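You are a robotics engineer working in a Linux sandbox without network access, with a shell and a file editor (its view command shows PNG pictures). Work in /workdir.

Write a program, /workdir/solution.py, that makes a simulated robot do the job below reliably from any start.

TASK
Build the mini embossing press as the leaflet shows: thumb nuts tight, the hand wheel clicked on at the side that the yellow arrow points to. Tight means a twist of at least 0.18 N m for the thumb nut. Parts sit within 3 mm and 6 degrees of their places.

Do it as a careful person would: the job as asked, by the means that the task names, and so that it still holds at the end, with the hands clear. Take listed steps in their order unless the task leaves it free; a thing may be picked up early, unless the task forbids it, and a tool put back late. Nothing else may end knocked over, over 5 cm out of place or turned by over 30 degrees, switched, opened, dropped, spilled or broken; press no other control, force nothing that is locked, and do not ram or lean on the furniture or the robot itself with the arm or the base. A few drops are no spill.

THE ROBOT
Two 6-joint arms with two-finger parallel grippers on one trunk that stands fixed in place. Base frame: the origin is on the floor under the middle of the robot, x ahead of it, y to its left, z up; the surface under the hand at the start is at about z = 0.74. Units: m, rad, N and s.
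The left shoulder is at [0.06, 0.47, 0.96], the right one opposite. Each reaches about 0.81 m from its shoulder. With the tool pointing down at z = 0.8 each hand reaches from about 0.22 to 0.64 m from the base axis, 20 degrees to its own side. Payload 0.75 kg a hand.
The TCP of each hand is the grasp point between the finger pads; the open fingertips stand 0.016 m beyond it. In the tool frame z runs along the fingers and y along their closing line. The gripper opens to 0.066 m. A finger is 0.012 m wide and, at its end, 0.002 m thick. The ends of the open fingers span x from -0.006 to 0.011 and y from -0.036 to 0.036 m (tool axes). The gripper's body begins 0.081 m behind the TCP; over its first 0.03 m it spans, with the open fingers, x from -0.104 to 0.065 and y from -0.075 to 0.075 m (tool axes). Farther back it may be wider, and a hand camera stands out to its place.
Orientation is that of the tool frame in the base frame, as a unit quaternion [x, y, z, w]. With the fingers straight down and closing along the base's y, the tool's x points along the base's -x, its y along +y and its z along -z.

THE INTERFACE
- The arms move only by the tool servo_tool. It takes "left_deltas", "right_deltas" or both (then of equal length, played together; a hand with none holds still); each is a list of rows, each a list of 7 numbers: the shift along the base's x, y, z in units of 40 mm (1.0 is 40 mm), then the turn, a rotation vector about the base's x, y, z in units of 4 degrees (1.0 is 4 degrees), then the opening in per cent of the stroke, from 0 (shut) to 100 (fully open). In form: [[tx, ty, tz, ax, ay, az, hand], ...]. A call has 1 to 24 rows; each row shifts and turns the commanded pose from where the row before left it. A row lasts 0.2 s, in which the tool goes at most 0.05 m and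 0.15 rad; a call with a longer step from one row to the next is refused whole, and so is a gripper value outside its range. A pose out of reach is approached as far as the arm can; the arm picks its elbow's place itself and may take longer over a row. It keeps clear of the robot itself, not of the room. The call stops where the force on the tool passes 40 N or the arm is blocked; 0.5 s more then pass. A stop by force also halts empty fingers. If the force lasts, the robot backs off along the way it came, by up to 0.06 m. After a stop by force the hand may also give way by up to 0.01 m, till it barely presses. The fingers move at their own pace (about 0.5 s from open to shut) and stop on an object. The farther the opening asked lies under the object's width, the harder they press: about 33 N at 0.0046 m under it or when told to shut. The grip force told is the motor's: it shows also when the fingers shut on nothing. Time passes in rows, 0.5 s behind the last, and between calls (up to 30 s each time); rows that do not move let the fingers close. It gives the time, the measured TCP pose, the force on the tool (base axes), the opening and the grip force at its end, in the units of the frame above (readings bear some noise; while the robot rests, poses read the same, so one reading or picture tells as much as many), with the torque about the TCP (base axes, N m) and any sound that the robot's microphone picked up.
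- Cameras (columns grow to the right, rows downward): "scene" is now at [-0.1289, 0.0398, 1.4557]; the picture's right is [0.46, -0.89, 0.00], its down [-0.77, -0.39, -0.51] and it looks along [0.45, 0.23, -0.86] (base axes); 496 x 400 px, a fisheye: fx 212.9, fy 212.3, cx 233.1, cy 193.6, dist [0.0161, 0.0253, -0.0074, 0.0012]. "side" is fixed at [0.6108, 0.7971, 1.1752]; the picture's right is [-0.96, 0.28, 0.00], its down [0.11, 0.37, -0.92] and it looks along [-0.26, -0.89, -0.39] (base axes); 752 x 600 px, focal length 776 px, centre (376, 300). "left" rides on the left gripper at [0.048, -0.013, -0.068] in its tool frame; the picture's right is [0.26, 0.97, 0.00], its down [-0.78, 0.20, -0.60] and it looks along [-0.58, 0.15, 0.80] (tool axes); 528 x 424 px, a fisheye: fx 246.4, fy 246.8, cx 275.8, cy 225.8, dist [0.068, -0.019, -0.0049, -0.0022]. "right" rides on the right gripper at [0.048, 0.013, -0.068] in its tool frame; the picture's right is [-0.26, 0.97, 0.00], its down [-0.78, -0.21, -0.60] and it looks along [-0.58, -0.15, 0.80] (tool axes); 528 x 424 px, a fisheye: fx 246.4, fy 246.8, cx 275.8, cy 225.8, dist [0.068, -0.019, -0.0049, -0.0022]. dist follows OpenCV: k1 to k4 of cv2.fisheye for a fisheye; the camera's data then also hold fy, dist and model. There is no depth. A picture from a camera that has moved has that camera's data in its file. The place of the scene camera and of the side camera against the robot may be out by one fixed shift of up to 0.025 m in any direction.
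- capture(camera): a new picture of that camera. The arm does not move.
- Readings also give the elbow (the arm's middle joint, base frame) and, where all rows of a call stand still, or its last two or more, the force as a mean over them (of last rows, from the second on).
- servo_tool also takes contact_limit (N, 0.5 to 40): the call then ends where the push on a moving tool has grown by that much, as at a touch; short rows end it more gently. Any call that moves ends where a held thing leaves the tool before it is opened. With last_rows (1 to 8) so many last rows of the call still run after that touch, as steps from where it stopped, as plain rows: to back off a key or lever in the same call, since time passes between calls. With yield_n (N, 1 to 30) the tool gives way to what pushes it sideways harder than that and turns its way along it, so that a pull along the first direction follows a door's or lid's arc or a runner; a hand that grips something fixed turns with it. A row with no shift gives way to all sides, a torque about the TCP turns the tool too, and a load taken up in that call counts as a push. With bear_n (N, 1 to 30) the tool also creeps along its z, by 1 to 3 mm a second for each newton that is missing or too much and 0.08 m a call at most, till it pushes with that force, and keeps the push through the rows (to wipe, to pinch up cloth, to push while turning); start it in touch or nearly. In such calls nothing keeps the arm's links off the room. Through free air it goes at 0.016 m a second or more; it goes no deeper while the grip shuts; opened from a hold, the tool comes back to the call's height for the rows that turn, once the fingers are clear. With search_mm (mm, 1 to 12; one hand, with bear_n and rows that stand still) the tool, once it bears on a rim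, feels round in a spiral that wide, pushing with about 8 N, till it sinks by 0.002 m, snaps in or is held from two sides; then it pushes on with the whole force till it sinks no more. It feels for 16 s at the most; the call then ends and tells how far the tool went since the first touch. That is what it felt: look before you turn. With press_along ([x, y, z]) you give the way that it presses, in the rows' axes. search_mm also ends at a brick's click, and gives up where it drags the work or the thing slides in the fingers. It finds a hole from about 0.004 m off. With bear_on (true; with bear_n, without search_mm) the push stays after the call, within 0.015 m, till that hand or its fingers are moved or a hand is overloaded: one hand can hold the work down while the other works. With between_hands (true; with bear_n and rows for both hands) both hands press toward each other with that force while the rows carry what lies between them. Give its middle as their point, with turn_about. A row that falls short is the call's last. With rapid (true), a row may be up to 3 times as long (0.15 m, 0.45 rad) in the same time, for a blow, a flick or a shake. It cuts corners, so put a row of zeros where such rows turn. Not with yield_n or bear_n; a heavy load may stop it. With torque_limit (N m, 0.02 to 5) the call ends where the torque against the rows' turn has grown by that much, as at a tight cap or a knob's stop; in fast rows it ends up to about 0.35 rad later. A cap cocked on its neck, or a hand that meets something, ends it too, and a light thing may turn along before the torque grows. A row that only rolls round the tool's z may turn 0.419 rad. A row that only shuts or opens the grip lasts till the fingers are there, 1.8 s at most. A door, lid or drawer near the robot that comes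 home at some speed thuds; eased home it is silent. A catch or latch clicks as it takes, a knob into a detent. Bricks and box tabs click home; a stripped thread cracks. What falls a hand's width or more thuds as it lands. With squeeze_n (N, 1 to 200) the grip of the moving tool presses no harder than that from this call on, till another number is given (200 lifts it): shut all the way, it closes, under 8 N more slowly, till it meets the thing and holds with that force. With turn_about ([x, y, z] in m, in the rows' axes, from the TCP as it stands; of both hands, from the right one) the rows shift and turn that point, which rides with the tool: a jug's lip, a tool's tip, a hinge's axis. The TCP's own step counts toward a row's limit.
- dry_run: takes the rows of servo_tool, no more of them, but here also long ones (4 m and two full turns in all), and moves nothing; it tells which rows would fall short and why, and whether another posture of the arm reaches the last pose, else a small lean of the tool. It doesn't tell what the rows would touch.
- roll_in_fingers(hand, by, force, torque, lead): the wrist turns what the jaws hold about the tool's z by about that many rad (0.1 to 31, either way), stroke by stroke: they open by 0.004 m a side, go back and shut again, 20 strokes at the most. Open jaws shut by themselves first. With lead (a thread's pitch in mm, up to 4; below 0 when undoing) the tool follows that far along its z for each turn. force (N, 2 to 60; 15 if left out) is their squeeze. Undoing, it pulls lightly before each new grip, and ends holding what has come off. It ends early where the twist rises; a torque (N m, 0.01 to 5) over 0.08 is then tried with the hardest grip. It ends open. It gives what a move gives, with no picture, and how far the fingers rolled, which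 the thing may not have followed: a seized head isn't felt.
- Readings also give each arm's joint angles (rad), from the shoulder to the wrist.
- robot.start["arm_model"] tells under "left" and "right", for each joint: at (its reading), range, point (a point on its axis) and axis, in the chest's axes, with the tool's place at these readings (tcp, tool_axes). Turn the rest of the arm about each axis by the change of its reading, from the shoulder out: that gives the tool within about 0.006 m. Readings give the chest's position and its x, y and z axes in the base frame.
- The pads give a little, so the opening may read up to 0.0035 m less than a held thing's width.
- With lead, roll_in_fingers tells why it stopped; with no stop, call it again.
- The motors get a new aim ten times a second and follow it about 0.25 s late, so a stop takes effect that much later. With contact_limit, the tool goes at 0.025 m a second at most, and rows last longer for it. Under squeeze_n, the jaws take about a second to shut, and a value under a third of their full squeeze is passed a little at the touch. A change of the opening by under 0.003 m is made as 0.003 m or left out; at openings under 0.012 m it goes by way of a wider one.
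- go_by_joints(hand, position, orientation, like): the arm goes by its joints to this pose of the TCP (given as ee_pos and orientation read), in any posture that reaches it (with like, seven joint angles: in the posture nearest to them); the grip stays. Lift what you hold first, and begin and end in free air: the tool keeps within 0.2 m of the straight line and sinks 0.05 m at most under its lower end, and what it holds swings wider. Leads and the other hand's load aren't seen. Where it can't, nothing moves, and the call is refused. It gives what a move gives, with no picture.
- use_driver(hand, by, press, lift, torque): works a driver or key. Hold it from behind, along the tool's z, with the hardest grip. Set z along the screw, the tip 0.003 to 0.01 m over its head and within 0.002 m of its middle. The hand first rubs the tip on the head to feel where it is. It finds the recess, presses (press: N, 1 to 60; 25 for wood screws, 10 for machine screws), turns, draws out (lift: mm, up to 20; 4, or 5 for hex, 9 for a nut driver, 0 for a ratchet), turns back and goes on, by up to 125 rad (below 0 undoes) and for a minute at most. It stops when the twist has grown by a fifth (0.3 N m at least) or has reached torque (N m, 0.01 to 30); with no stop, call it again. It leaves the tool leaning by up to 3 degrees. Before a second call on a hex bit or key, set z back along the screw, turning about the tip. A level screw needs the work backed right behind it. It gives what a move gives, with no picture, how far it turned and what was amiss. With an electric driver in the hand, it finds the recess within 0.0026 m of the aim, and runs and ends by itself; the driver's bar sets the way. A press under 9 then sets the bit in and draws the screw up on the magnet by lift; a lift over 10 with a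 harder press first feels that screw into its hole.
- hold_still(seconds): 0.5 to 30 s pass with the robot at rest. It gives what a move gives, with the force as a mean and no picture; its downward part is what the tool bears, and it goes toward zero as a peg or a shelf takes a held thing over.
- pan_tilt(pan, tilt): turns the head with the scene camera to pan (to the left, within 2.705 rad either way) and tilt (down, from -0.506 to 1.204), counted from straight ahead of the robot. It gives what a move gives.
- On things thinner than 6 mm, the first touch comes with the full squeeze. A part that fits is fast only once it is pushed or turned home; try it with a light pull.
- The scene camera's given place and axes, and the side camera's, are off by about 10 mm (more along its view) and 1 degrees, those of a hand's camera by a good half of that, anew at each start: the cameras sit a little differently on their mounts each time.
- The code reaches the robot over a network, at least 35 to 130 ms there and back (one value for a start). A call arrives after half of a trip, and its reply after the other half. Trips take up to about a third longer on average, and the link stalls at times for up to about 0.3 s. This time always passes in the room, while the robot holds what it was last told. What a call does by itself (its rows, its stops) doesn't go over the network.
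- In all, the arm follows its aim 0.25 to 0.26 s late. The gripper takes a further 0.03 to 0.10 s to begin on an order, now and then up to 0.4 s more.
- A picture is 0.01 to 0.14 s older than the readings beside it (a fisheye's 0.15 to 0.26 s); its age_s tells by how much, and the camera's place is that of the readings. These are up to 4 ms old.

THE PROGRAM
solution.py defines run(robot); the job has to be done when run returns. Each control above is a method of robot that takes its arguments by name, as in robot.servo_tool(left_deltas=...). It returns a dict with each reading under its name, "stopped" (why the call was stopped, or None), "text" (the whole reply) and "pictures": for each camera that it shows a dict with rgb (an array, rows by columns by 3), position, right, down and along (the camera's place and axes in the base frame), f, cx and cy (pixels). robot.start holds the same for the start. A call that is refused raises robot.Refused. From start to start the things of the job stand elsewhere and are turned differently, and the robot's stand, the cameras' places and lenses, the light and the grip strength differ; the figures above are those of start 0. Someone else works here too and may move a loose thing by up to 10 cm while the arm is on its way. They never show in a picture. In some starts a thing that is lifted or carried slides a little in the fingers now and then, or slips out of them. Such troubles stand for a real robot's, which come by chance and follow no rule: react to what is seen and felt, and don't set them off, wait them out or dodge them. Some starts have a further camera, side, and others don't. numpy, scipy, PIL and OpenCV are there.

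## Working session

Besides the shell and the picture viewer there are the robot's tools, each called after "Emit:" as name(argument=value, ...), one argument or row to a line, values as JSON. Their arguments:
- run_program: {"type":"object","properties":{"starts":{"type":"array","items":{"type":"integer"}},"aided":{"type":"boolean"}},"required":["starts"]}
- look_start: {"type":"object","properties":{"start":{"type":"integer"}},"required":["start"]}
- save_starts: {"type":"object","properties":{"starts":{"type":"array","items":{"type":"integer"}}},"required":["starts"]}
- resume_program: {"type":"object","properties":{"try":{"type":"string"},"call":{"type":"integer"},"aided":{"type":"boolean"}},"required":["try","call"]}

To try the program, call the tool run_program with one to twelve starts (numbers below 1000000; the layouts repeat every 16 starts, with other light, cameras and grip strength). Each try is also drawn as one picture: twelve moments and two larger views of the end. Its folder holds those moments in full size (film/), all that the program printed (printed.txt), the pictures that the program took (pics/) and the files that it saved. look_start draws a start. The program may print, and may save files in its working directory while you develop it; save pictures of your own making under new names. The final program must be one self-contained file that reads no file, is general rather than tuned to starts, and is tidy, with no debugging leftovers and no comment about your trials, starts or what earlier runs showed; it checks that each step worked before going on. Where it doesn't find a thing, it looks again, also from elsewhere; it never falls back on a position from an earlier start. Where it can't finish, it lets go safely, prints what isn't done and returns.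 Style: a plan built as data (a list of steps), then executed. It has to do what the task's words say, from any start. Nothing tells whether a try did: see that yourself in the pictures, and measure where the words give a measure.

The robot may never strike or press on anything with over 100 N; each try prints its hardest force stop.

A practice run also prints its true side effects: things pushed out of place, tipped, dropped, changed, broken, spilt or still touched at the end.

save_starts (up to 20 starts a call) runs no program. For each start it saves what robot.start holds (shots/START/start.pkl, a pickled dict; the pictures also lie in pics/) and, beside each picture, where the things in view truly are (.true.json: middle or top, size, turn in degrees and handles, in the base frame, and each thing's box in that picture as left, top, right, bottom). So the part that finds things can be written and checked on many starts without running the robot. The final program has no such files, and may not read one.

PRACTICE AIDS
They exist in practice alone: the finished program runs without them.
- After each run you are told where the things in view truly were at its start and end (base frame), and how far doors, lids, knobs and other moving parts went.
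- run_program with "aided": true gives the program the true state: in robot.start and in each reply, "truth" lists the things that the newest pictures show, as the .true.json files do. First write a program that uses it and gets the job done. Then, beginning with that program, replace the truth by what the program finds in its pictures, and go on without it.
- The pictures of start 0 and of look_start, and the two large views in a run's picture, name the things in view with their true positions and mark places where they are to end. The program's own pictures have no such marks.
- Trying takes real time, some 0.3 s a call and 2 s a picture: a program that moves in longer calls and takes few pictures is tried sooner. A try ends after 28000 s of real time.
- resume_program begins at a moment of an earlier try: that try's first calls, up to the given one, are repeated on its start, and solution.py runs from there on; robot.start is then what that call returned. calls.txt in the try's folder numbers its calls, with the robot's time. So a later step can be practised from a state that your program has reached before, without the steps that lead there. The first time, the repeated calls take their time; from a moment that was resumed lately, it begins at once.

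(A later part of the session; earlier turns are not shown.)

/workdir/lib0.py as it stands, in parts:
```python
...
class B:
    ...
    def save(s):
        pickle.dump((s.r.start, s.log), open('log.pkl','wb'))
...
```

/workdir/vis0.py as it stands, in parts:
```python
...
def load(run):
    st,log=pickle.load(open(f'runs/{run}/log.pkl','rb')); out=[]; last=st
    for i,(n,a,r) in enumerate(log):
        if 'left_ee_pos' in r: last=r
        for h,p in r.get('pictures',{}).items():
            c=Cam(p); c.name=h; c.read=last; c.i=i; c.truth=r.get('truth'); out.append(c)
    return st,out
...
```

View /workdir/v/a.png

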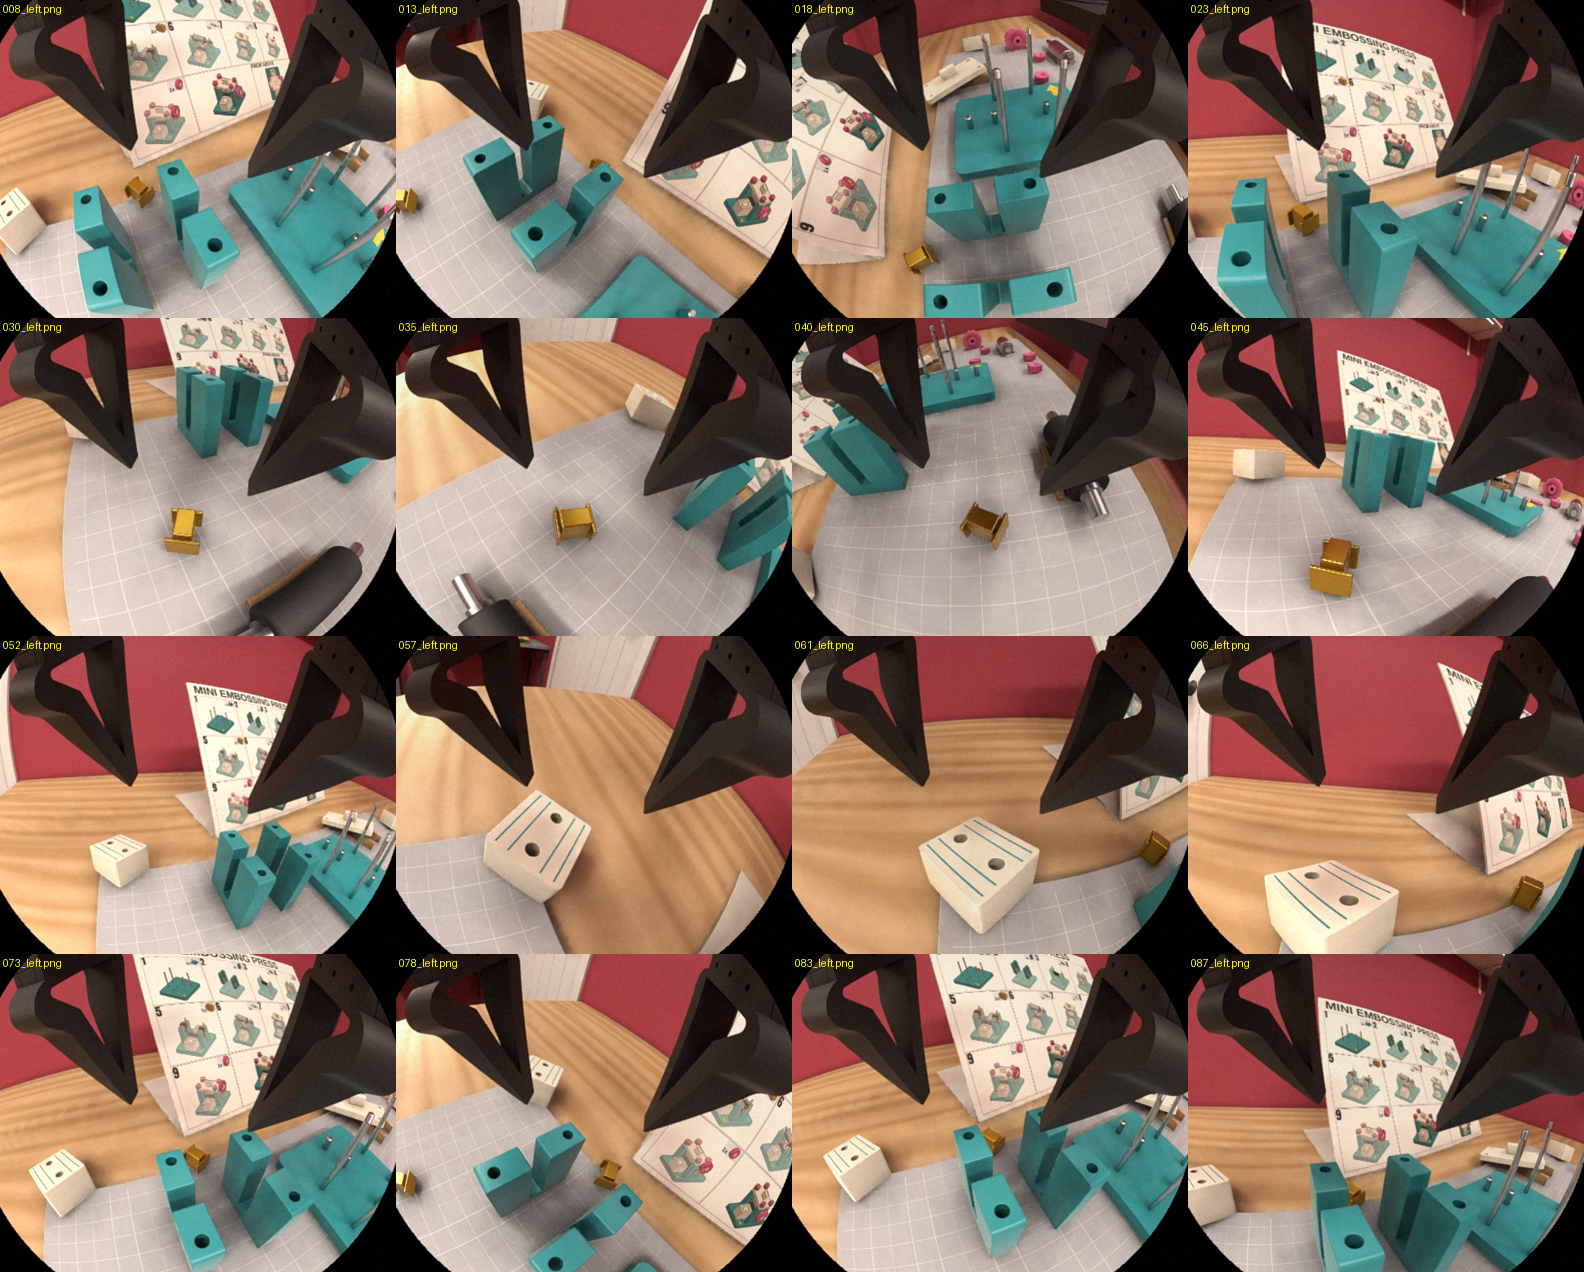

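View /workdir/v/c.png

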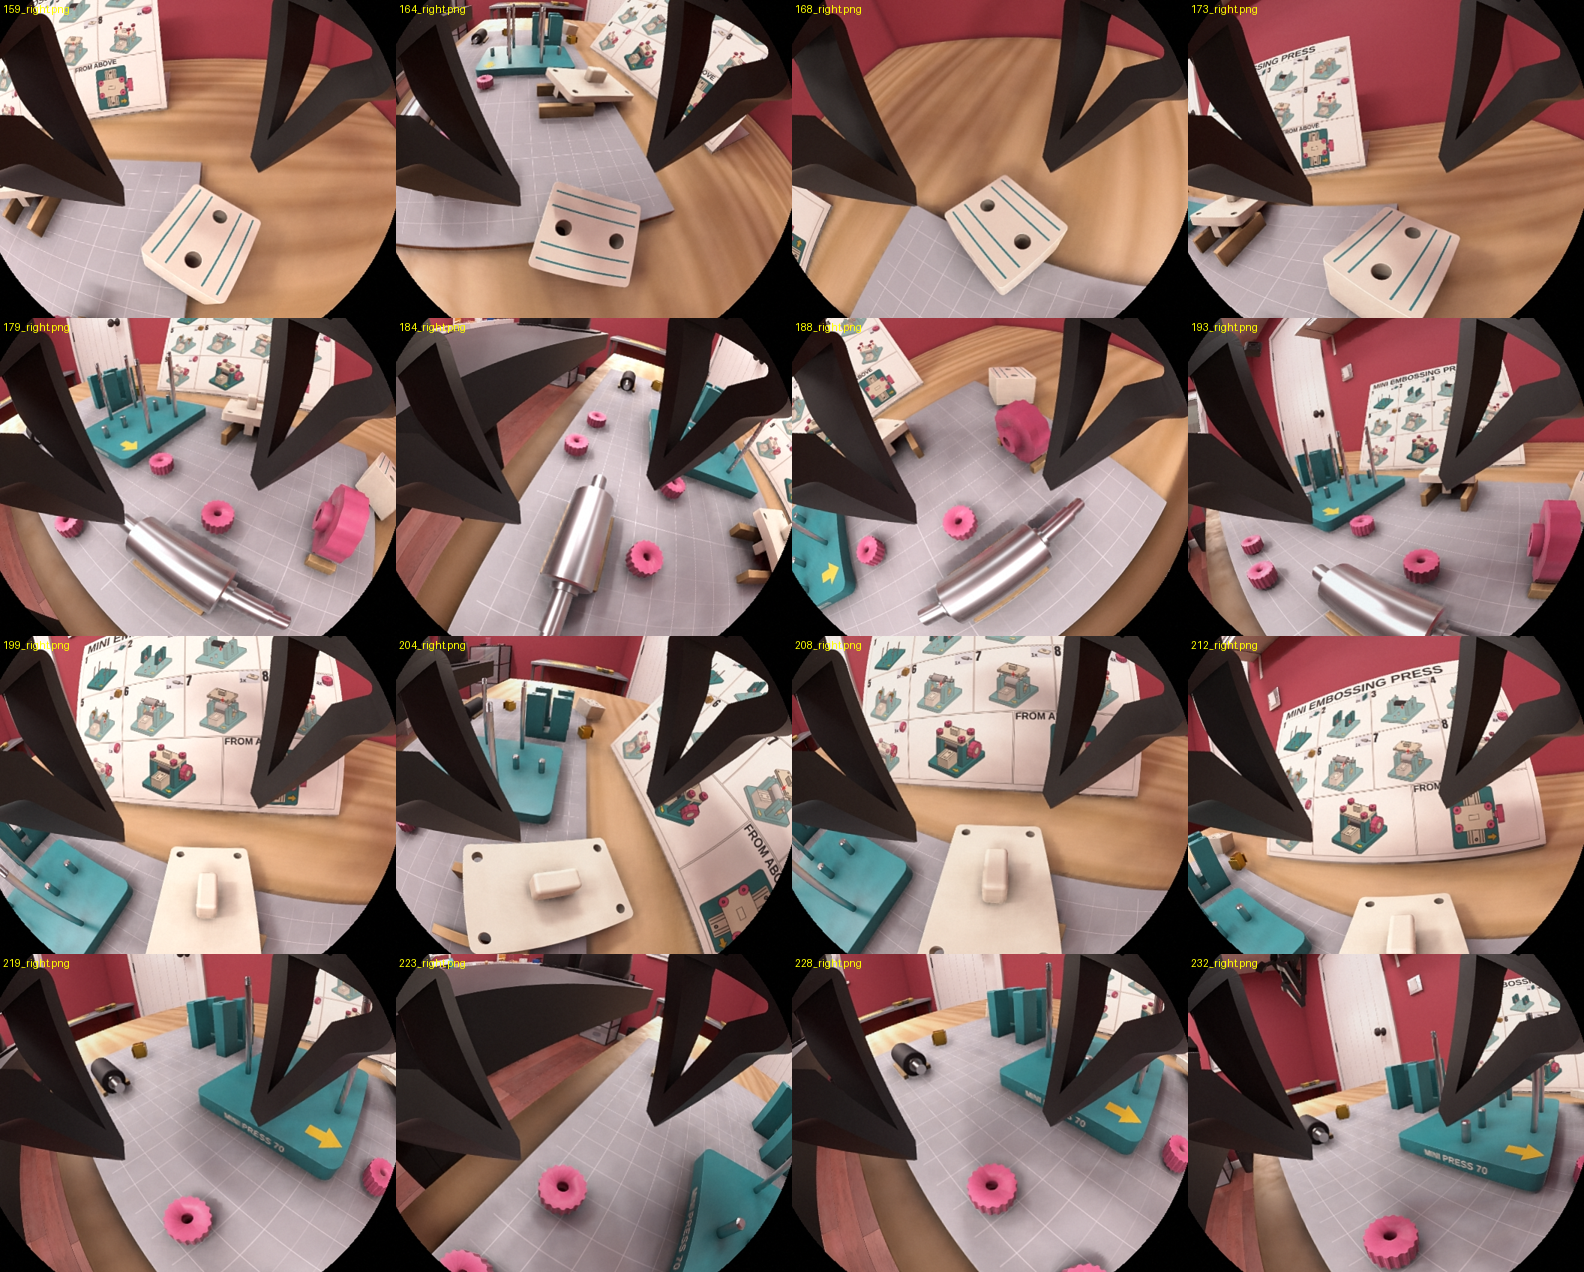

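```bash
cd /workdir; cat > crop.py <<'E'
import sys
from PIL import Image, ImageDraw
# crop.py out cols size  file:cx:cy:half ...   (coordinates in the picture turned by 180 deg for hand cameras)
out,cols,size=sys.argv[1],int(sys.argv[2]),int(sys.argv[3]); ims=[]
for a in sys.argv[4:]:
    f,x,y,h=a.split(':'); x,y,h=int(x),int(y),int(h)
    im=Image.open(f).convert('RGB')
    if 'left' in f or 'right' in f: im=im.rotate(180)
    im=im.crop((x-h,y-h,x+h,y+h)).resize((size,size),Image.BICUBIC); ImageDraw.Draw(im).text((3,3),f.split('/')[-1],fill=(255,255,0)); ims.append(im)
W=Image.new('RGB',(size*cols,size*((len(ims)+cols-1)//cols)))
for i,im in enumerate(ims): W.paste(im,((i%cols)*size,(i//cols)*size))
W.save(out)
E
P=runs/006_start10/pics; python crop.py v/a.png 4 390 $P/030_left.png:245:282:42 $P/035_left.png:238:272:42 $P/040_left.png:256:275:42 $P/045_left.png:195:332:50 $P/061_left.png:484:282:35 $P/066_left.png:452:342:35 $P/018_left.png:260:285:100 $P/023_left.png:240:320:105 $P/179_right.png:325:375:80 $P/188_right.png:345:275:70 $P/188_right.png:308:150:60 $P/179_right.png:450:275:70
```

```text
(no output)
```

View /workdir/v/a.png

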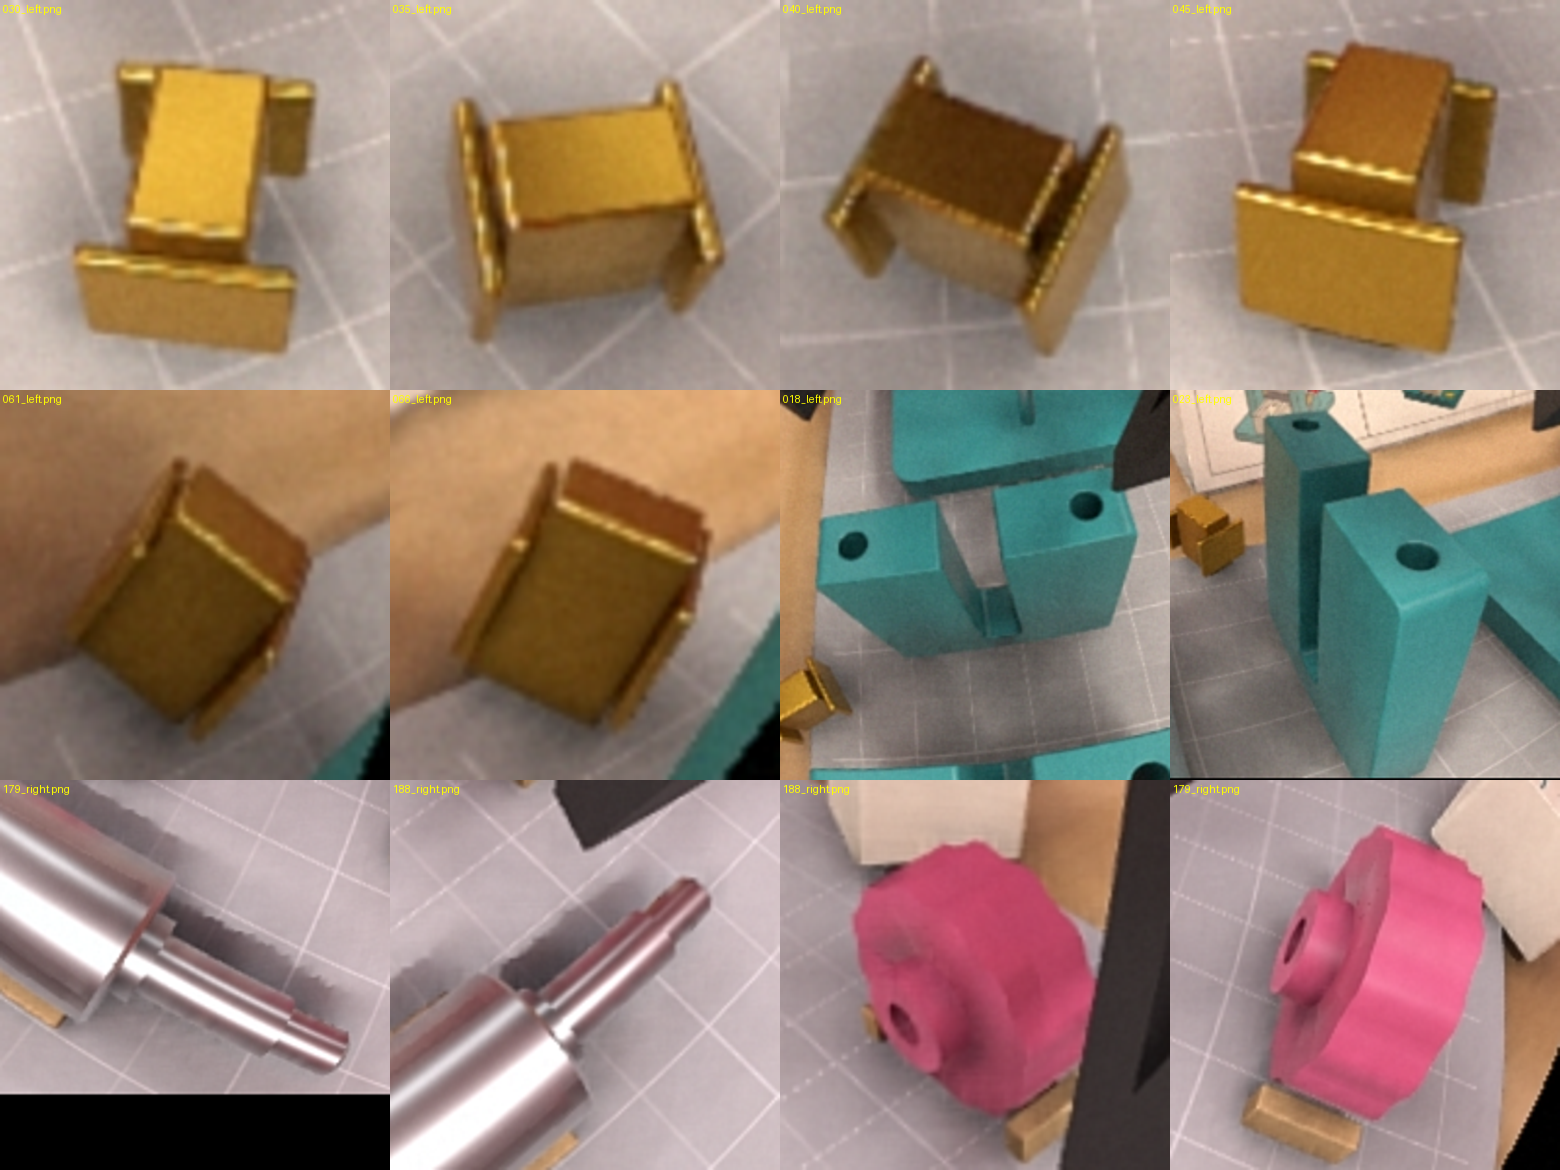

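View /workdir/v/d.png

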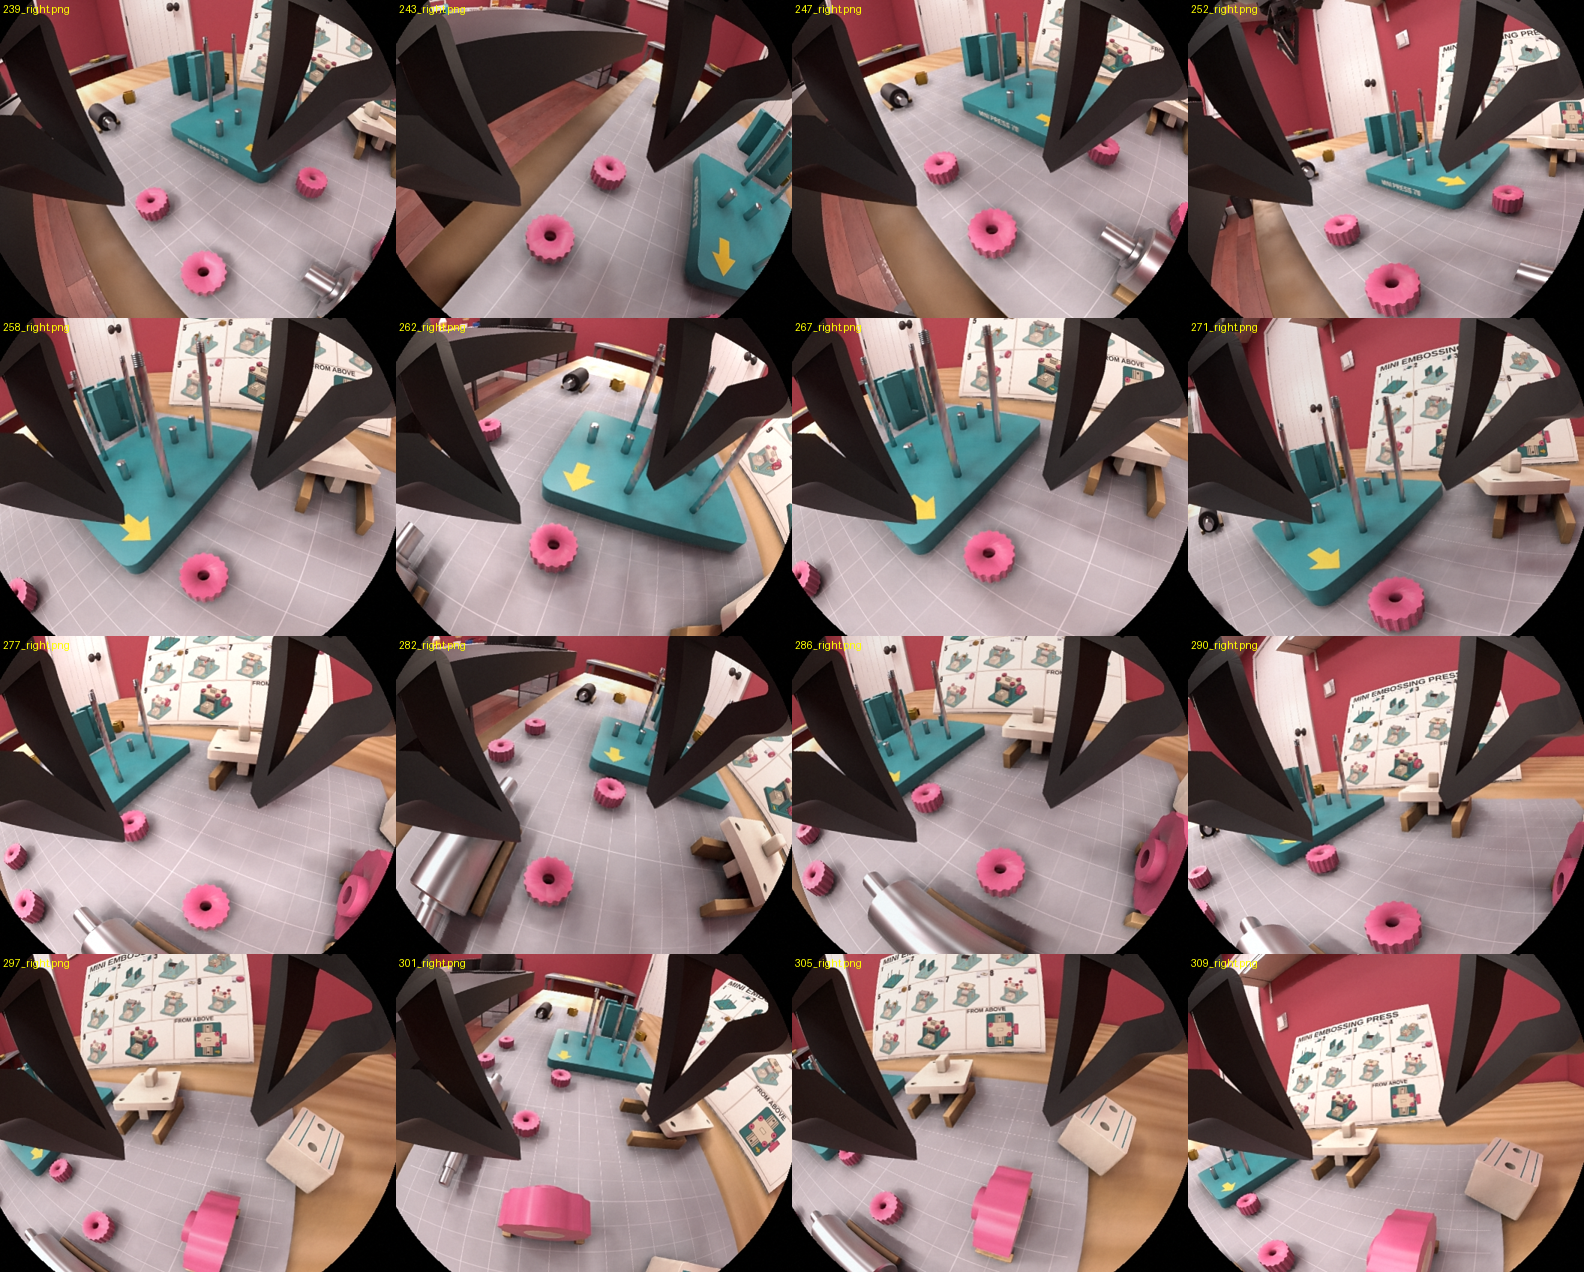

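```bash
mkdir -p /workdir/src; cd /workdir; cat > src/a_geometry.py <<'E'
import itertools

import cv2
import numpy as np
from scipy.spatial.transform import Rotation

MM = 0.001
DEG = np.pi / 180
X, Y, Z = np.eye(3)
HANDS = ("left", "right")
BOARD_TOP = 0.749
TABLE_TOP = 0.740
GRID = 20 * MM


# ---------------------------------------------------------------- rigid motions

def unit(v):
    v = np.asarray(v, float)
    return v / (np.linalg.norm(v, axis=-1, keepdims=True) + 1e-12)


def cross(a, b):
    return a[..., [1, 2, 0]] * b[..., [2, 0, 1]] - a[..., [2, 0, 1]] * b[..., [1, 2, 0]]


def dot(a, b):
    return (a * b).sum(-1)


def rot(v):
    """Rotation matrix of a rotation vector."""
    return cv2.Rodrigues(np.array(v, float))[0]


def rotvec(R):
    return Rotation.from_matrix(R).as_rotvec()


def pose(p=(0, 0, 0), R=None):
    T = np.eye(4)
    T[:3, 3] = p
    if R is not None:
        T[:3, :3] = R
    return T


def inv(T):
    return pose(-T[:3, 3] @ T[:3, :3], T[:3, :3].T)


def apply(T, points):
    return points @ T[:3, :3].T + T[:3, 3]


def shifted(T, shift):
    return pose(T[:3, 3] + shift, T[:3, :3])


def nudged(T, step):
    """T shifted by step[:3] and turned about its own origin by step[3:], in world axes."""
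    return pose(T[:3, 3] + step[:3], rot(step[3:]) @ T[:3, :3])


def between(A, B):
    """The step that nudges A into B."""
    return np.r_[B[:3, 3] - A[:3, 3], rotvec(B[:3, :3] @ A[:3, :3].T)]


def apart(A, B):
    """Distance and angle between two poses."""
    step = between(A, B)
    return np.linalg.norm(step[:3]), np.linalg.norm(step[3:])


def angle(a, b):
    return np.arccos(np.clip(dot(unit(a), unit(b)), -1, 1))


def turn_to(a, b):
    """The smallest rotation that takes direction a to direction b."""
    axis = cross(unit(a), unit(b))
    if np.linalg.norm(axis) < 1e-9:
        axis = cross(unit(a), np.eye(3)[np.argmin(np.abs(a))])
    return rot(unit(axis) * angle(a, b))


def sigmas(shift, turn):
    """Information matrix of a pose known to `shift` metres and `turn` radians."""
    return np.diag(1 / np.r_[np.ones(3) * shift, np.ones(3) * turn] ** 2)


# ---------------------------------------------------------------- shapes

OUTER, ROUND, MARK, BLIND = range(4)
PLANES = 14


class Shape:
    """A rigid body, described in millimetres: sampled edges to look for in pictures,
    and convex solids that hide and bump into other things.

    An edge sample has a point on the axis of its fillet, a tangent, the normals of
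    the two faces that meet there, the fillet's radius and the colour it belongs to."""

    def __init__(self, colour, spacing=2.5):
        self.colour, self.spacing = colour, spacing
        self.samples, self.solids = [], []

    def line(self, a, b, n1, n2, radius=0.0, kind=OUTER, colour=None):
        a, b, n1, n2 = (np.array(v, float) for v in (a, b, n1, n2))
        length = np.linalg.norm(b - a)
        count = max(1, int(length / self.spacing + 0.377))
        inset = (n1 + n2) * radius / (1 + dot(n1, n2)) if kind == OUTER else 0
        for t in (np.arange(count) + 0.5) / count:
            self.samples.append([*(a + (b - a) * t - inset), *unit(b - a), *n1, *n2, radius,
                                 length / count, kind, COLOURS.index(colour or self.colour)])

    def solid(self, normals, offsets, centre, reach):
        pad = PLANES - len(offsets)
        self.solids.append((np.pad(np.array(normals, float), ((0, pad), (0, 0)), "edge"),
                            np.pad(np.array(offsets, float), (0, pad), "edge"), centre, reach))

    def block(self, low, high):
        low, high = np.array(low, float), np.array(high, float)
        self.solid(np.r_[np.eye(3), -np.eye(3)], np.r_[high, -low], (low + high) / 2,
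                   np.linalg.norm(high - low) / 2)

    def prism(self, corners, axis, low, high, radius=0.0, kind=OUTER):
        """Edges of an extruded outline, given anticlockwise about the axis."""
        up, u, v = np.roll(np.eye(3), -axis, 0)
        points = [a * u + b * v for a, b in corners]
        ahead = points[1:] + points[:1]
        faces = [unit(cross(b - a, up)) for a, b in zip(points, ahead)]
        for a, b, face, before in zip(points, ahead, faces, faces[-1:] + faces[:-1]):
            trim = unit(b - a) * min(radius, np.linalg.norm(b - a) / 4)
            self.line(a + trim + up * low, b - trim + up * low, face, -up, radius, kind)
            self.line(a + trim + up * high, b - trim + up * high, face, up, radius, kind)
            if dot(face, before) < 0.5:
                convex = dot(cross(before, face), up) > 0
                self.line(a + up * (low + radius), a + up * (high - radius), before, face,
                          radius * convex, kind)

    def box(self, low, high, radius=0.0, kind=OUTER):
        (x0, y0, z0), (x1, y1, z1) = low, high
        self.prism([(x0, y0), (x1, y0), (x1, y1), (x0, y1)], 2, z0, z1, radius, kind)
        self.block(low, high)

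    def circle(self, centre, up, size, radius=0.0, kind=OUTER, colour=None):
        """The rim of a round face that looks along `up`, or a ring marked on that face."""
        centre, up = np.array(centre, float), np.array(up, float)
        u = unit(cross(up, np.eye(3)[np.argmin(np.abs(up))]))
        v = cross(up, u)
        count = max(12, int(2 * np.pi * size / self.spacing + 0.377))
        for a in np.arange(count) * 2 * np.pi / count:
            out = u * np.cos(a) + v * np.sin(a)
            half = cross(up, out) * np.pi * size / count
            point = centre + out * size
            self.line(point - half, point + half, up if kind == MARK else out, up, radius, kind, colour)

    def rod(self, a, b, size, radius=0.0, ends=(True, True), colour=None):
        a, b = np.array(a, float), np.array(b, float)
        up = unit(b - a)
        for side in (X, -X):
            self.line(a + up * radius, b - up * radius, side, side, size, ROUND, colour)
        for centre, face, wanted in zip((a, b), (-up, up), ends):
            if wanted:
                self.circle(centre, face, size, radius, OUTER, colour)
        u = unit(cross(up, np.eye(3)[np.argmin(np.abs(up))]))
        sides = [rot(up * k * np.pi / 6) @ u for k in range(12)]
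        self.solid(sides + [up, -up], [dot(n, a) + size * 0.97 for n in sides] + [dot(up, b), -dot(up, a)],
                   (a + b) / 2, np.hypot(size, np.linalg.norm(b - a) / 2))

    def done(self):
        s = np.array(self.samples)
        self.point, self.tangent, self.n1, self.n2 = s[:, :3] * MM, s[:, 3:6], s[:, 6:9], s[:, 9:12]
        self.radius, self.length = s[:, 12] * MM, s[:, 13] * MM
        self.kind, self.paint = s[:, 14].astype(int), s[:, 15].astype(int)
        normals, offsets, centres, reaches = (np.array(v) for v in zip(*self.solids))
        self.convex = Solids(normals, offsets * MM, centres * MM, reaches * MM)
        hard = self.kind != MARK
        self.hull, self.girth = self.point[hard], self.radius[hard]
        low, high = (self.hull - self.girth[:, None] * (self.kind[hard] != ROUND)[:, None]).min(0), \
            (self.hull + self.girth[:, None] * (self.kind[hard] != ROUND)[:, None]).max(0)
        self.middle = (low + high) / 2
        self.reach = (np.linalg.norm(self.hull - self.middle, axis=1) + self.girth).max()
        return self


class Solids:
    """A set of convex solids, each a list of planes with a sphere round it."""

    def __init__(self, normals, offsets, centres, reaches):
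        self.normals, self.offsets, self.centres, self.reaches = normals, offsets, centres, reaches

    def moved(self, T, grow=0.0):
        normals = self.normals @ T[:3, :3].T
        return Solids(normals, self.offsets + normals @ T[:3, 3] + grow,
                      apply(T, self.centres), self.reaches + 2 * grow)

    @staticmethod
    def joined(sets):
        return Solids(*(np.concatenate([getattr(s, field) for s in sets])
                        for field in ("normals", "offsets", "centres", "reaches")))

    def hit(self, eye, points):
        """For the ray from eye to each point, the share of its length at which it first meets a solid."""
        rays, to = points - eye, self.centres - eye
        along = unit(rays) @ to.T
        i, j = np.nonzero((dot(to, to) - along ** 2 < self.reaches ** 2) & (along > -self.reaches))
        slope = np.einsum("pkd,pd->pk", self.normals[j], rays[i])
        slope[np.abs(slope) < 1e-12] = 1e-12
        t = (self.offsets - self.normals @ eye)[j] / slope
        enter = np.where(slope < 0, t, 0).max(1, initial=0)
        leave = np.where(slope > 0, t, np.inf).min(1, initial=np.inf)
        first = np.full(len(points), np.inf)
        np.minimum.at(first, i, np.where(enter < leave, enter, np.inf))
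        return first

    def distance(self, points, girth, limit):
        """The least distance from the points (balls of that girth) to the solids, at most limit."""
        girth = np.broadcast_to(girth, len(points))
        gap2 = dot(points, points)[:, None] - 2 * points @ self.centres.T + dot(self.centres, self.centres)
        i, j = np.nonzero(gap2 < (self.reaches + limit + girth[:, None]) ** 2)
        outside = np.einsum("pkd,pd->pk", self.normals[j], points[i]) - self.offsets[j]
        return (outside.max(1, initial=-1) - girth[i]).min(initial=limit)
E
cat > src/b_shapes.py <<'E'
COLOURS = ("teal", "cream", "brass", "pink", "black", "steel", "yellow", "wood", "board", "table", "wall", "paper")
D = dict(bx=86, by=68, bt=14, bc=9, br=1.5, sx=28, sy=48, sh=97, sr=3, tip=2.5, tr=2.3, p1=36, p2=66, pr=3, ph=14,
 ax=-62, ay0=-34, ay1=-46, ay2=-60, aw=4, ah=10,
 fx=37, fy=9, fz=78, fs=6.5, fb=18, fr=1, fh=4, fhx=28,
 kx=5.8, ky=9.7, kz=12.5, kfx=10.5, kfy=12, kf0=-12.5, kf1=8, kr=0.6,
 ex=29, ey=26, ez=35, er=2, eh=4.2, ehx=15,
 rr=16, rl=35, rc=7.5, rcl=38, rs=5.5, rsl=56, rf=0.7,
 tr_=16, tl=35, tc=7.5, tcl=38, ts=5.5, tsl=56, tsl2=66, te=4, tel=77, tf=0.7,
 gx=37, gy=58, gt=8, gr=1.2, gc=4, gh=3.8, ghx=28, ghy=48, gax=6, gay=15, gaz=24, gar=2, gtx=5, gty=7, gtc=48, gtz=-20,
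 nr=12.8, nz=7.5, nh=3.2, nf=0.5,
 wr=25, wh=9, whl=8, wl=28, wb=4.2, wc=12, wf=0.5)


def rounded(x, y, r):
    """Outline of a rectangle with round corners."""
    return [(sx * (x - r) + r * np.cos(a), sy * (y - r) + r * np.sin(a))
            for k, (sx, sy) in enumerate(((1, 1), (-1, 1), (-1, -1), (1, -1)))
            for a in (k + np.linspace(0, 1, 5)) * np.pi / 2]


def base_shape(d):
    s = Shape("teal", 4)
    s.prism(rounded(d['bx'], d['by'], d['bc']), 2, -d['bt'], 0, d['br'])
    s.block((-d['bx'] + 1, -d['by'] + 1, -d['bt']), (d['bx'] - 1, d['by'] - 1, 0))
    for i, j in itertools.product((-1, 1), repeat=2):
        x, y = i * d['sx'], j * d['sy']
        s.rod((x, y, 0), (x, y, d['sh'] - d['tip']), d['sr'], 0, (True, False), "steel")
        s.rod((x, y, d['sh'] - d['tip']), (x, y, d['sh']), d['tr'], 0.3, (False, True), "steel")
    for x in (-d['p2'], -d['p1'], d['p1'], d['p2']):
        s.rod((x, 0, 0), (x, 0, d['ph']), d['pr'], 0.4, colour="steel")
    arrow = [(d['aw'], d['ay0']), (d['aw'], d['ay1']), (d['ah'], d['ay1']), (0, d['ay2']), (-d['ah'], d['ay1']), (-d['aw'], d['ay1']), (-d['aw'], d['ay0'])]
    for a, b in zip(arrow, arrow[1:] + arrow[:1]):
        s.line((a[0] + d['ax'], a[1], 0), (b[0] + d['ax'], b[1], 0), Z, Z, 0, MARK, "yellow")
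    return s.done()


def frame_shape(d):
    s = Shape("teal", 3)
    x, y, z, w, b = d['fx'], d['fy'], d['fz'], d['fs'], d['fb']
    s.prism([(0, -x), (z, -x), (z, -w), (b, -w), (b, w), (z, w), (z, x), (0, x)], 1, -y, y, d['fr'])
    s.block((-x, -y, 0), (-w, y, z))
    s.block((w, -y, 0), (x, y, z))
    s.block((-w, -y, 0), (w, y, b))
    for side in (-1, 1):
        s.circle((side * d['fhx'], 0, z), Z, d['fh'], kind=MARK)
        s.circle((side * d['fhx'], 0, 0), -Z, d['fh'], kind=MARK)
    return s.done()


def block_shape(d):
    s = Shape("brass", 1.8)
    s.box((-d['kx'], -d['ky'], -d['kz']), (d['kx'], d['ky'], d['kz']), d['kr'])
    s.box((-d['kfx'], d['ky'], d['kf0']), (d['kfx'], d['kfy'], d['kf1']), d['kr'])
    s.box((-d['kfx'], -d['kfy'], d['kf0']), (d['kfx'], -d['ky'], d['kf1']), d['kr'])
    return s.done()


def bed_shape(d):
    s = Shape("cream", 3)
    s.box((-d['ex'], -d['ey'], 0), (d['ex'], d['ey'], d['ez']), d['er'])
    for side in (-1, 1):
        s.circle((side * d['ehx'], 0, d['ez']), Z, d['eh'], kind=MARK)
        s.circle((side * d['ehx'], 0, 0), -Z, d['eh'], kind=MARK)
    return s.done()


def rubber_shape(d):
    s = Shape("black")
    s.rod(-Y * d['rl'], Y * d['rl'], d['rr'], d['rf'])
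    for side in (Y, -Y):
        s.rod(side * d['rl'], side * d['rcl'], d['rc'], 0.3, (False, True), "steel")
        s.rod(side * d['rcl'], side * d['rsl'], d['rs'], 0.4, (False, True), "steel")
    return s.done()


def steel_shape(d):
    s = Shape("steel")
    s.rod(-Y * d['tl'], Y * d['tl'], d['tr_'], d['tf'])
    for side, end in ((Y, d['tsl']), (-Y, d['tsl2'])):
        s.rod(side * d['tl'], side * d['tcl'], d['tc'], 0.3, (False, True))
        s.rod(side * d['tcl'], side * end, d['ts'], 0.4, (False, True))
    s.rod(-Y * d['tsl2'], -Y * d['tel'], d['te'], 0.5, (False, True))
    return s.done()


def bridge_shape(d):
    s = Shape("cream", 3)
    s.prism(rounded(d['gx'], d['gy'], d['gc']), 2, 0, d['gt'], d['gr'])
    s.block((-d['gx'], -d['gy'], 0), (d['gx'], d['gy'], d['gt']))
    s.box((-d['gax'], -d['gay'], d['gt'] - 3), (d['gax'], d['gay'], d['gaz']), d['gar'])
    for j in (-1, 1):
        s.box((-d['gtx'], j * d['gtc'] - d['gty'], d['gtz']), (d['gtx'], j * d['gtc'] + d['gty'], 2), 0.7)
        for i in (-1, 1):
            s.circle((i * d['ghx'], j * d['ghy'], d['gt']), Z, d['gh'], kind=MARK)
            s.circle((i * d['ghx'], j * d['ghy'], 0), -Z, d['gh'], kind=MARK)
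    return s.done()


def nut_shape(d):
    s = Shape("pink", 2)
    s.rod(-Z * d['nz'], Z * d['nz'], d['nr'], d['nf'])
    for side in (Z, -Z):
        s.circle(side * d['nz'], side, d['nh'], kind=MARK)
    return s.done()


def wheel_shape(d):
    s = Shape("pink")
    s.rod(-Y * d['wl'], -Y * d['whl'], d['wr'], d['wf'])
    s.rod(-Y * d['whl'], 0 * Y, d['wh'], d['wf'], (False, True))
    s.circle(0 * Y, Y, d['wb'], kind=MARK)
    s.circle(-Y * d['wl'], -Y, d['wc'], kind=MARK)
    return s.done()


MAKERS = dict(base=base_shape, frame=frame_shape, block=block_shape, bed=bed_shape, rubber=rubber_shape, steel=steel_shape, bridge=bridge_shape, nut=nut_shape, wheel=wheel_shape)
E
python - <<'E'
import pickle,json
st,log=pickle.load(open('runs/006_start10/log.pkl','rb'))
for t in st['truth']: print(t)
p=st['pictures']['left']; print({k:v for k,v in p.items() if k!='rgb'}); print(st.keys()); print(st['arm_model']['left'])
print(log[5][2]['text'])
E
```

```text
{'name': 'side frame', 'centre': [0.485, 0.155, 0.788], 'size': [0.018, 0.074, 0.078], 'yaw': -90.0, 'tilt': 0, 'foot_top_z': [0.749, 0.827]}
{'name': 'bearing block', 'centre': [0.373, 0.271, 0.761], 'size': [0.024, 0.021, 0.025], 'yaw': 150.0, 'tilt': 0, 'foot_top_z': [0.749, 0.774]}
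{'name': 'feed bed', 'centre': [0.567, 0.332, 0.765], 'size': [0.052, 0.058, 0.035], 'yaw': 130.0, 'tilt': 13, 'foot_top_z': [0.74, 0.791]}
{'name': 'side frame', 'centre': [0.485, 0.213, 0.788], 'size': [0.018, 0.074, 0.078], 'yaw': -90.0, 'tilt': 0, 'foot_top_z': [0.749, 0.827]}
{'name': 'bearing block', 'centre': [0.556, 0.18, 0.761], 'size': [0.024, 0.021, 0.025], 'yaw': -151.0, 'tilt': 0, 'foot_top_z': [0.749, 0.774]}
{'name': 'feed bed', 'centre': [0.468, -0.307, 0.765], 'size': [0.052, 0.058, 0.035], 'yaw': -116.0, 'tilt': 14, 'foot_top_z': [0.74, 0.791]}
{'name': 'rubber roller', 'centre': [0.299, 0.225, 0.765], 'size': [0.032, 0.032, 0.112], 'yaw': 4.0, 'tilt': 90, 'foot_top_z': [0.748, 0.782]}
{'name': 'steel roller', 'centre': [0.299, -0.166, 0.765], 'size': [0.032, 0.032, 0.133], 'yaw': 4.0, 'tilt': 90, 'foot_top_z': [0.747, 0.782]}
{'name': 'top bridge', 'centre': [0.529, -0.109, 0.772], 'size': [0.116, 0.074, 0.044], 'yaw': -160.0, 'tilt': 11, 'foot_top_z': [0.737, 0.807]}
{'name': 'thumb nut', 'centre': [0.272, 0.012, 0.756], 'size': [0.026, 0.026, 0.015], 'yaw': 41.0, 'tilt': 0, 'foot_top_z': [0.749, 0.764]}
{'name': 'thumb nut', 'centre': [0.264, -0.054, 0.756], 'size': [0.026, 0.026, 0.015], 'yaw': 9.0, 'tilt': 0, 'foot_top_z': [0.749, 0.764]}
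{'name': 'thumb nut', 'centre': [0.373, -0.071, 0.756], 'size': [0.026, 0.026, 0.015], 'yaw': -147.0, 'tilt': 0, 'foot_top_z': [0.749, 0.764]}
{'name': 'thumb nut', 'centre': [0.347, -0.155, 0.756], 'size': [0.026, 0.026, 0.015], 'yaw': -113.0, 'tilt': 0, 'foot_top_z': [0.749, 0.764]}
{'name': 'hand wheel', 'centre': [0.375, -0.239, 0.775], 'size': [0.052, 0.052, 0.028], 'yaw': 14.0, 'tilt': 90, 'foot_top_z': [0.749, 0.801]}
{'name': 'press base', 'centre': [0.435, 0.03, 0.805], 'size': [0.136, 0.172, 0.111], 'yaw': -90.0, 'tilt': 0, 'foot_top_z': [0.749, 0.86]}
{'name': 'grey project board', 'centre': [0.4, 0.03, 0.753], 'size': [0.66, 0.32, 0.026], 'yaw': -90.0, 'tilt': 0, 'foot_top_z': [0.74, 0.766]}
{'position': array([0.3456, 0.309 , 1.0963]), 'right': array([-0.2543,  0.9671,  0.0089]), 'down': array([0.7823, 0.2003, 0.59  ]), 'along': array([ 0.5688,  0.157 , -0.8074]), 'f': 246.4, 'cx': 275.8, 'cy': 225.8, 'fy': 246.8, 'dist': array([ 0.068 , -0.019 , -0.0049, -0.0022]), 'model': 'fisheye', 'age_s': 0.209}
dict_keys(['stopped', 'text', 't', 'left_ee_pos', 'left_orientation', 'left_wrist_force', 'left_moment', 'left_finger_gap', 'left_grip_force', 'left_joint angles', 'left_elbow', 'right_ee_pos', 'right_orientation', 'right_wrist_force', 'right_moment', 'right_finger_gap', 'right_grip_force', 'right_joint angles', 'right_elbow', 'chest position', 'chest axes', 'head pan, tilt', 'truth', 'pictures', 'arm_model'])
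{'at': [0.42097, 0.03019, 0.0, 1.64026, -0.0014, 1.48423, 0.41748], 'range': [[-3.05433, 3.05433], [-1.81514, 1.22173], [0.0, 0.0], [0.03491, 3.10669], [-3.05433, 3.05433], [-1.8326, 2.19911], [-3.05433, 3.05433]], 'point': [[0.06, 0.47, -0.0481], [0.06, 0.47, 0.0], [0.06, 0.47, 0.0], [0.1226, 0.442, 0.2981], [0.3042, 0.3607, 0.2782], [0.395, 0.32, 0.2682], [0.3939, 0.3207, 0.1635]], 'axis': [[0.0, 0.0, -1.0], [0.4086, 0.9127, 0.0], [0.0, 0.0, 0.0], [0.4086, 0.9127, 0.0], [-0.9082, 0.4065, 0.0995], [0.4087, 0.9127, 0.0013], [0.0114, -0.0065, 0.9999]], 'slides': [False, False, False, False, False, False, False], 'tcp': [0.3928, 0.3213, 0.0685], 'tool_axes': [[-0.9999, 0.0026, 0.0106], [0.0027, 1.0, 0.0065], [-0.0106, 0.0065, -0.9999]]}
t: 8.9
left_ee_pos: [0.4985, 0.1462, 0.865]
left_orientation: [0.309, 0.942, -0.043, 0.121]
left_wrist_force: [-7.3, 6.1, 0.0]
left_mean force: [-7.95, 5.82, 0.25]
left_moment: [-0.1, -0.25, -0.01]
left_finger_gap: 0.0659
left_grip_force: 0.1
left_joint angles: [0.634, 0.597, 0.0, 1.374, 0.009, 0.915, -0.005]
left_elbow: [0.2359, 0.3411, 1.175]
right_ee_pos: [0.2998, -0.3989, 1.0054]
right_orientation: [0.002, 1.0, 0.005, -0.001]
right_wrist_force: [5.5, 1.5, 0.6]
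right_mean force: [5.12, 1.9, 0.31]
right_moment: [-0.03, -0.12, 0.04]
right_finger_gap: 0.0659
right_grip_force: 0.0
right_joint angles: [0.281, -0.342, 0.0, 2.107, 0.01, 1.377, 0.281]
right_elbow: [0.017, -0.4821, 1.2631]
chest position: [-0.0001, 0.0, 0.9603]
chest axes: [[1.0, 0.0, 0.0], [0.0, 1.0, 0.0], [0.0, 0.0, 1.0]]
head pan, tilt: [-0.271, 0.569]
```

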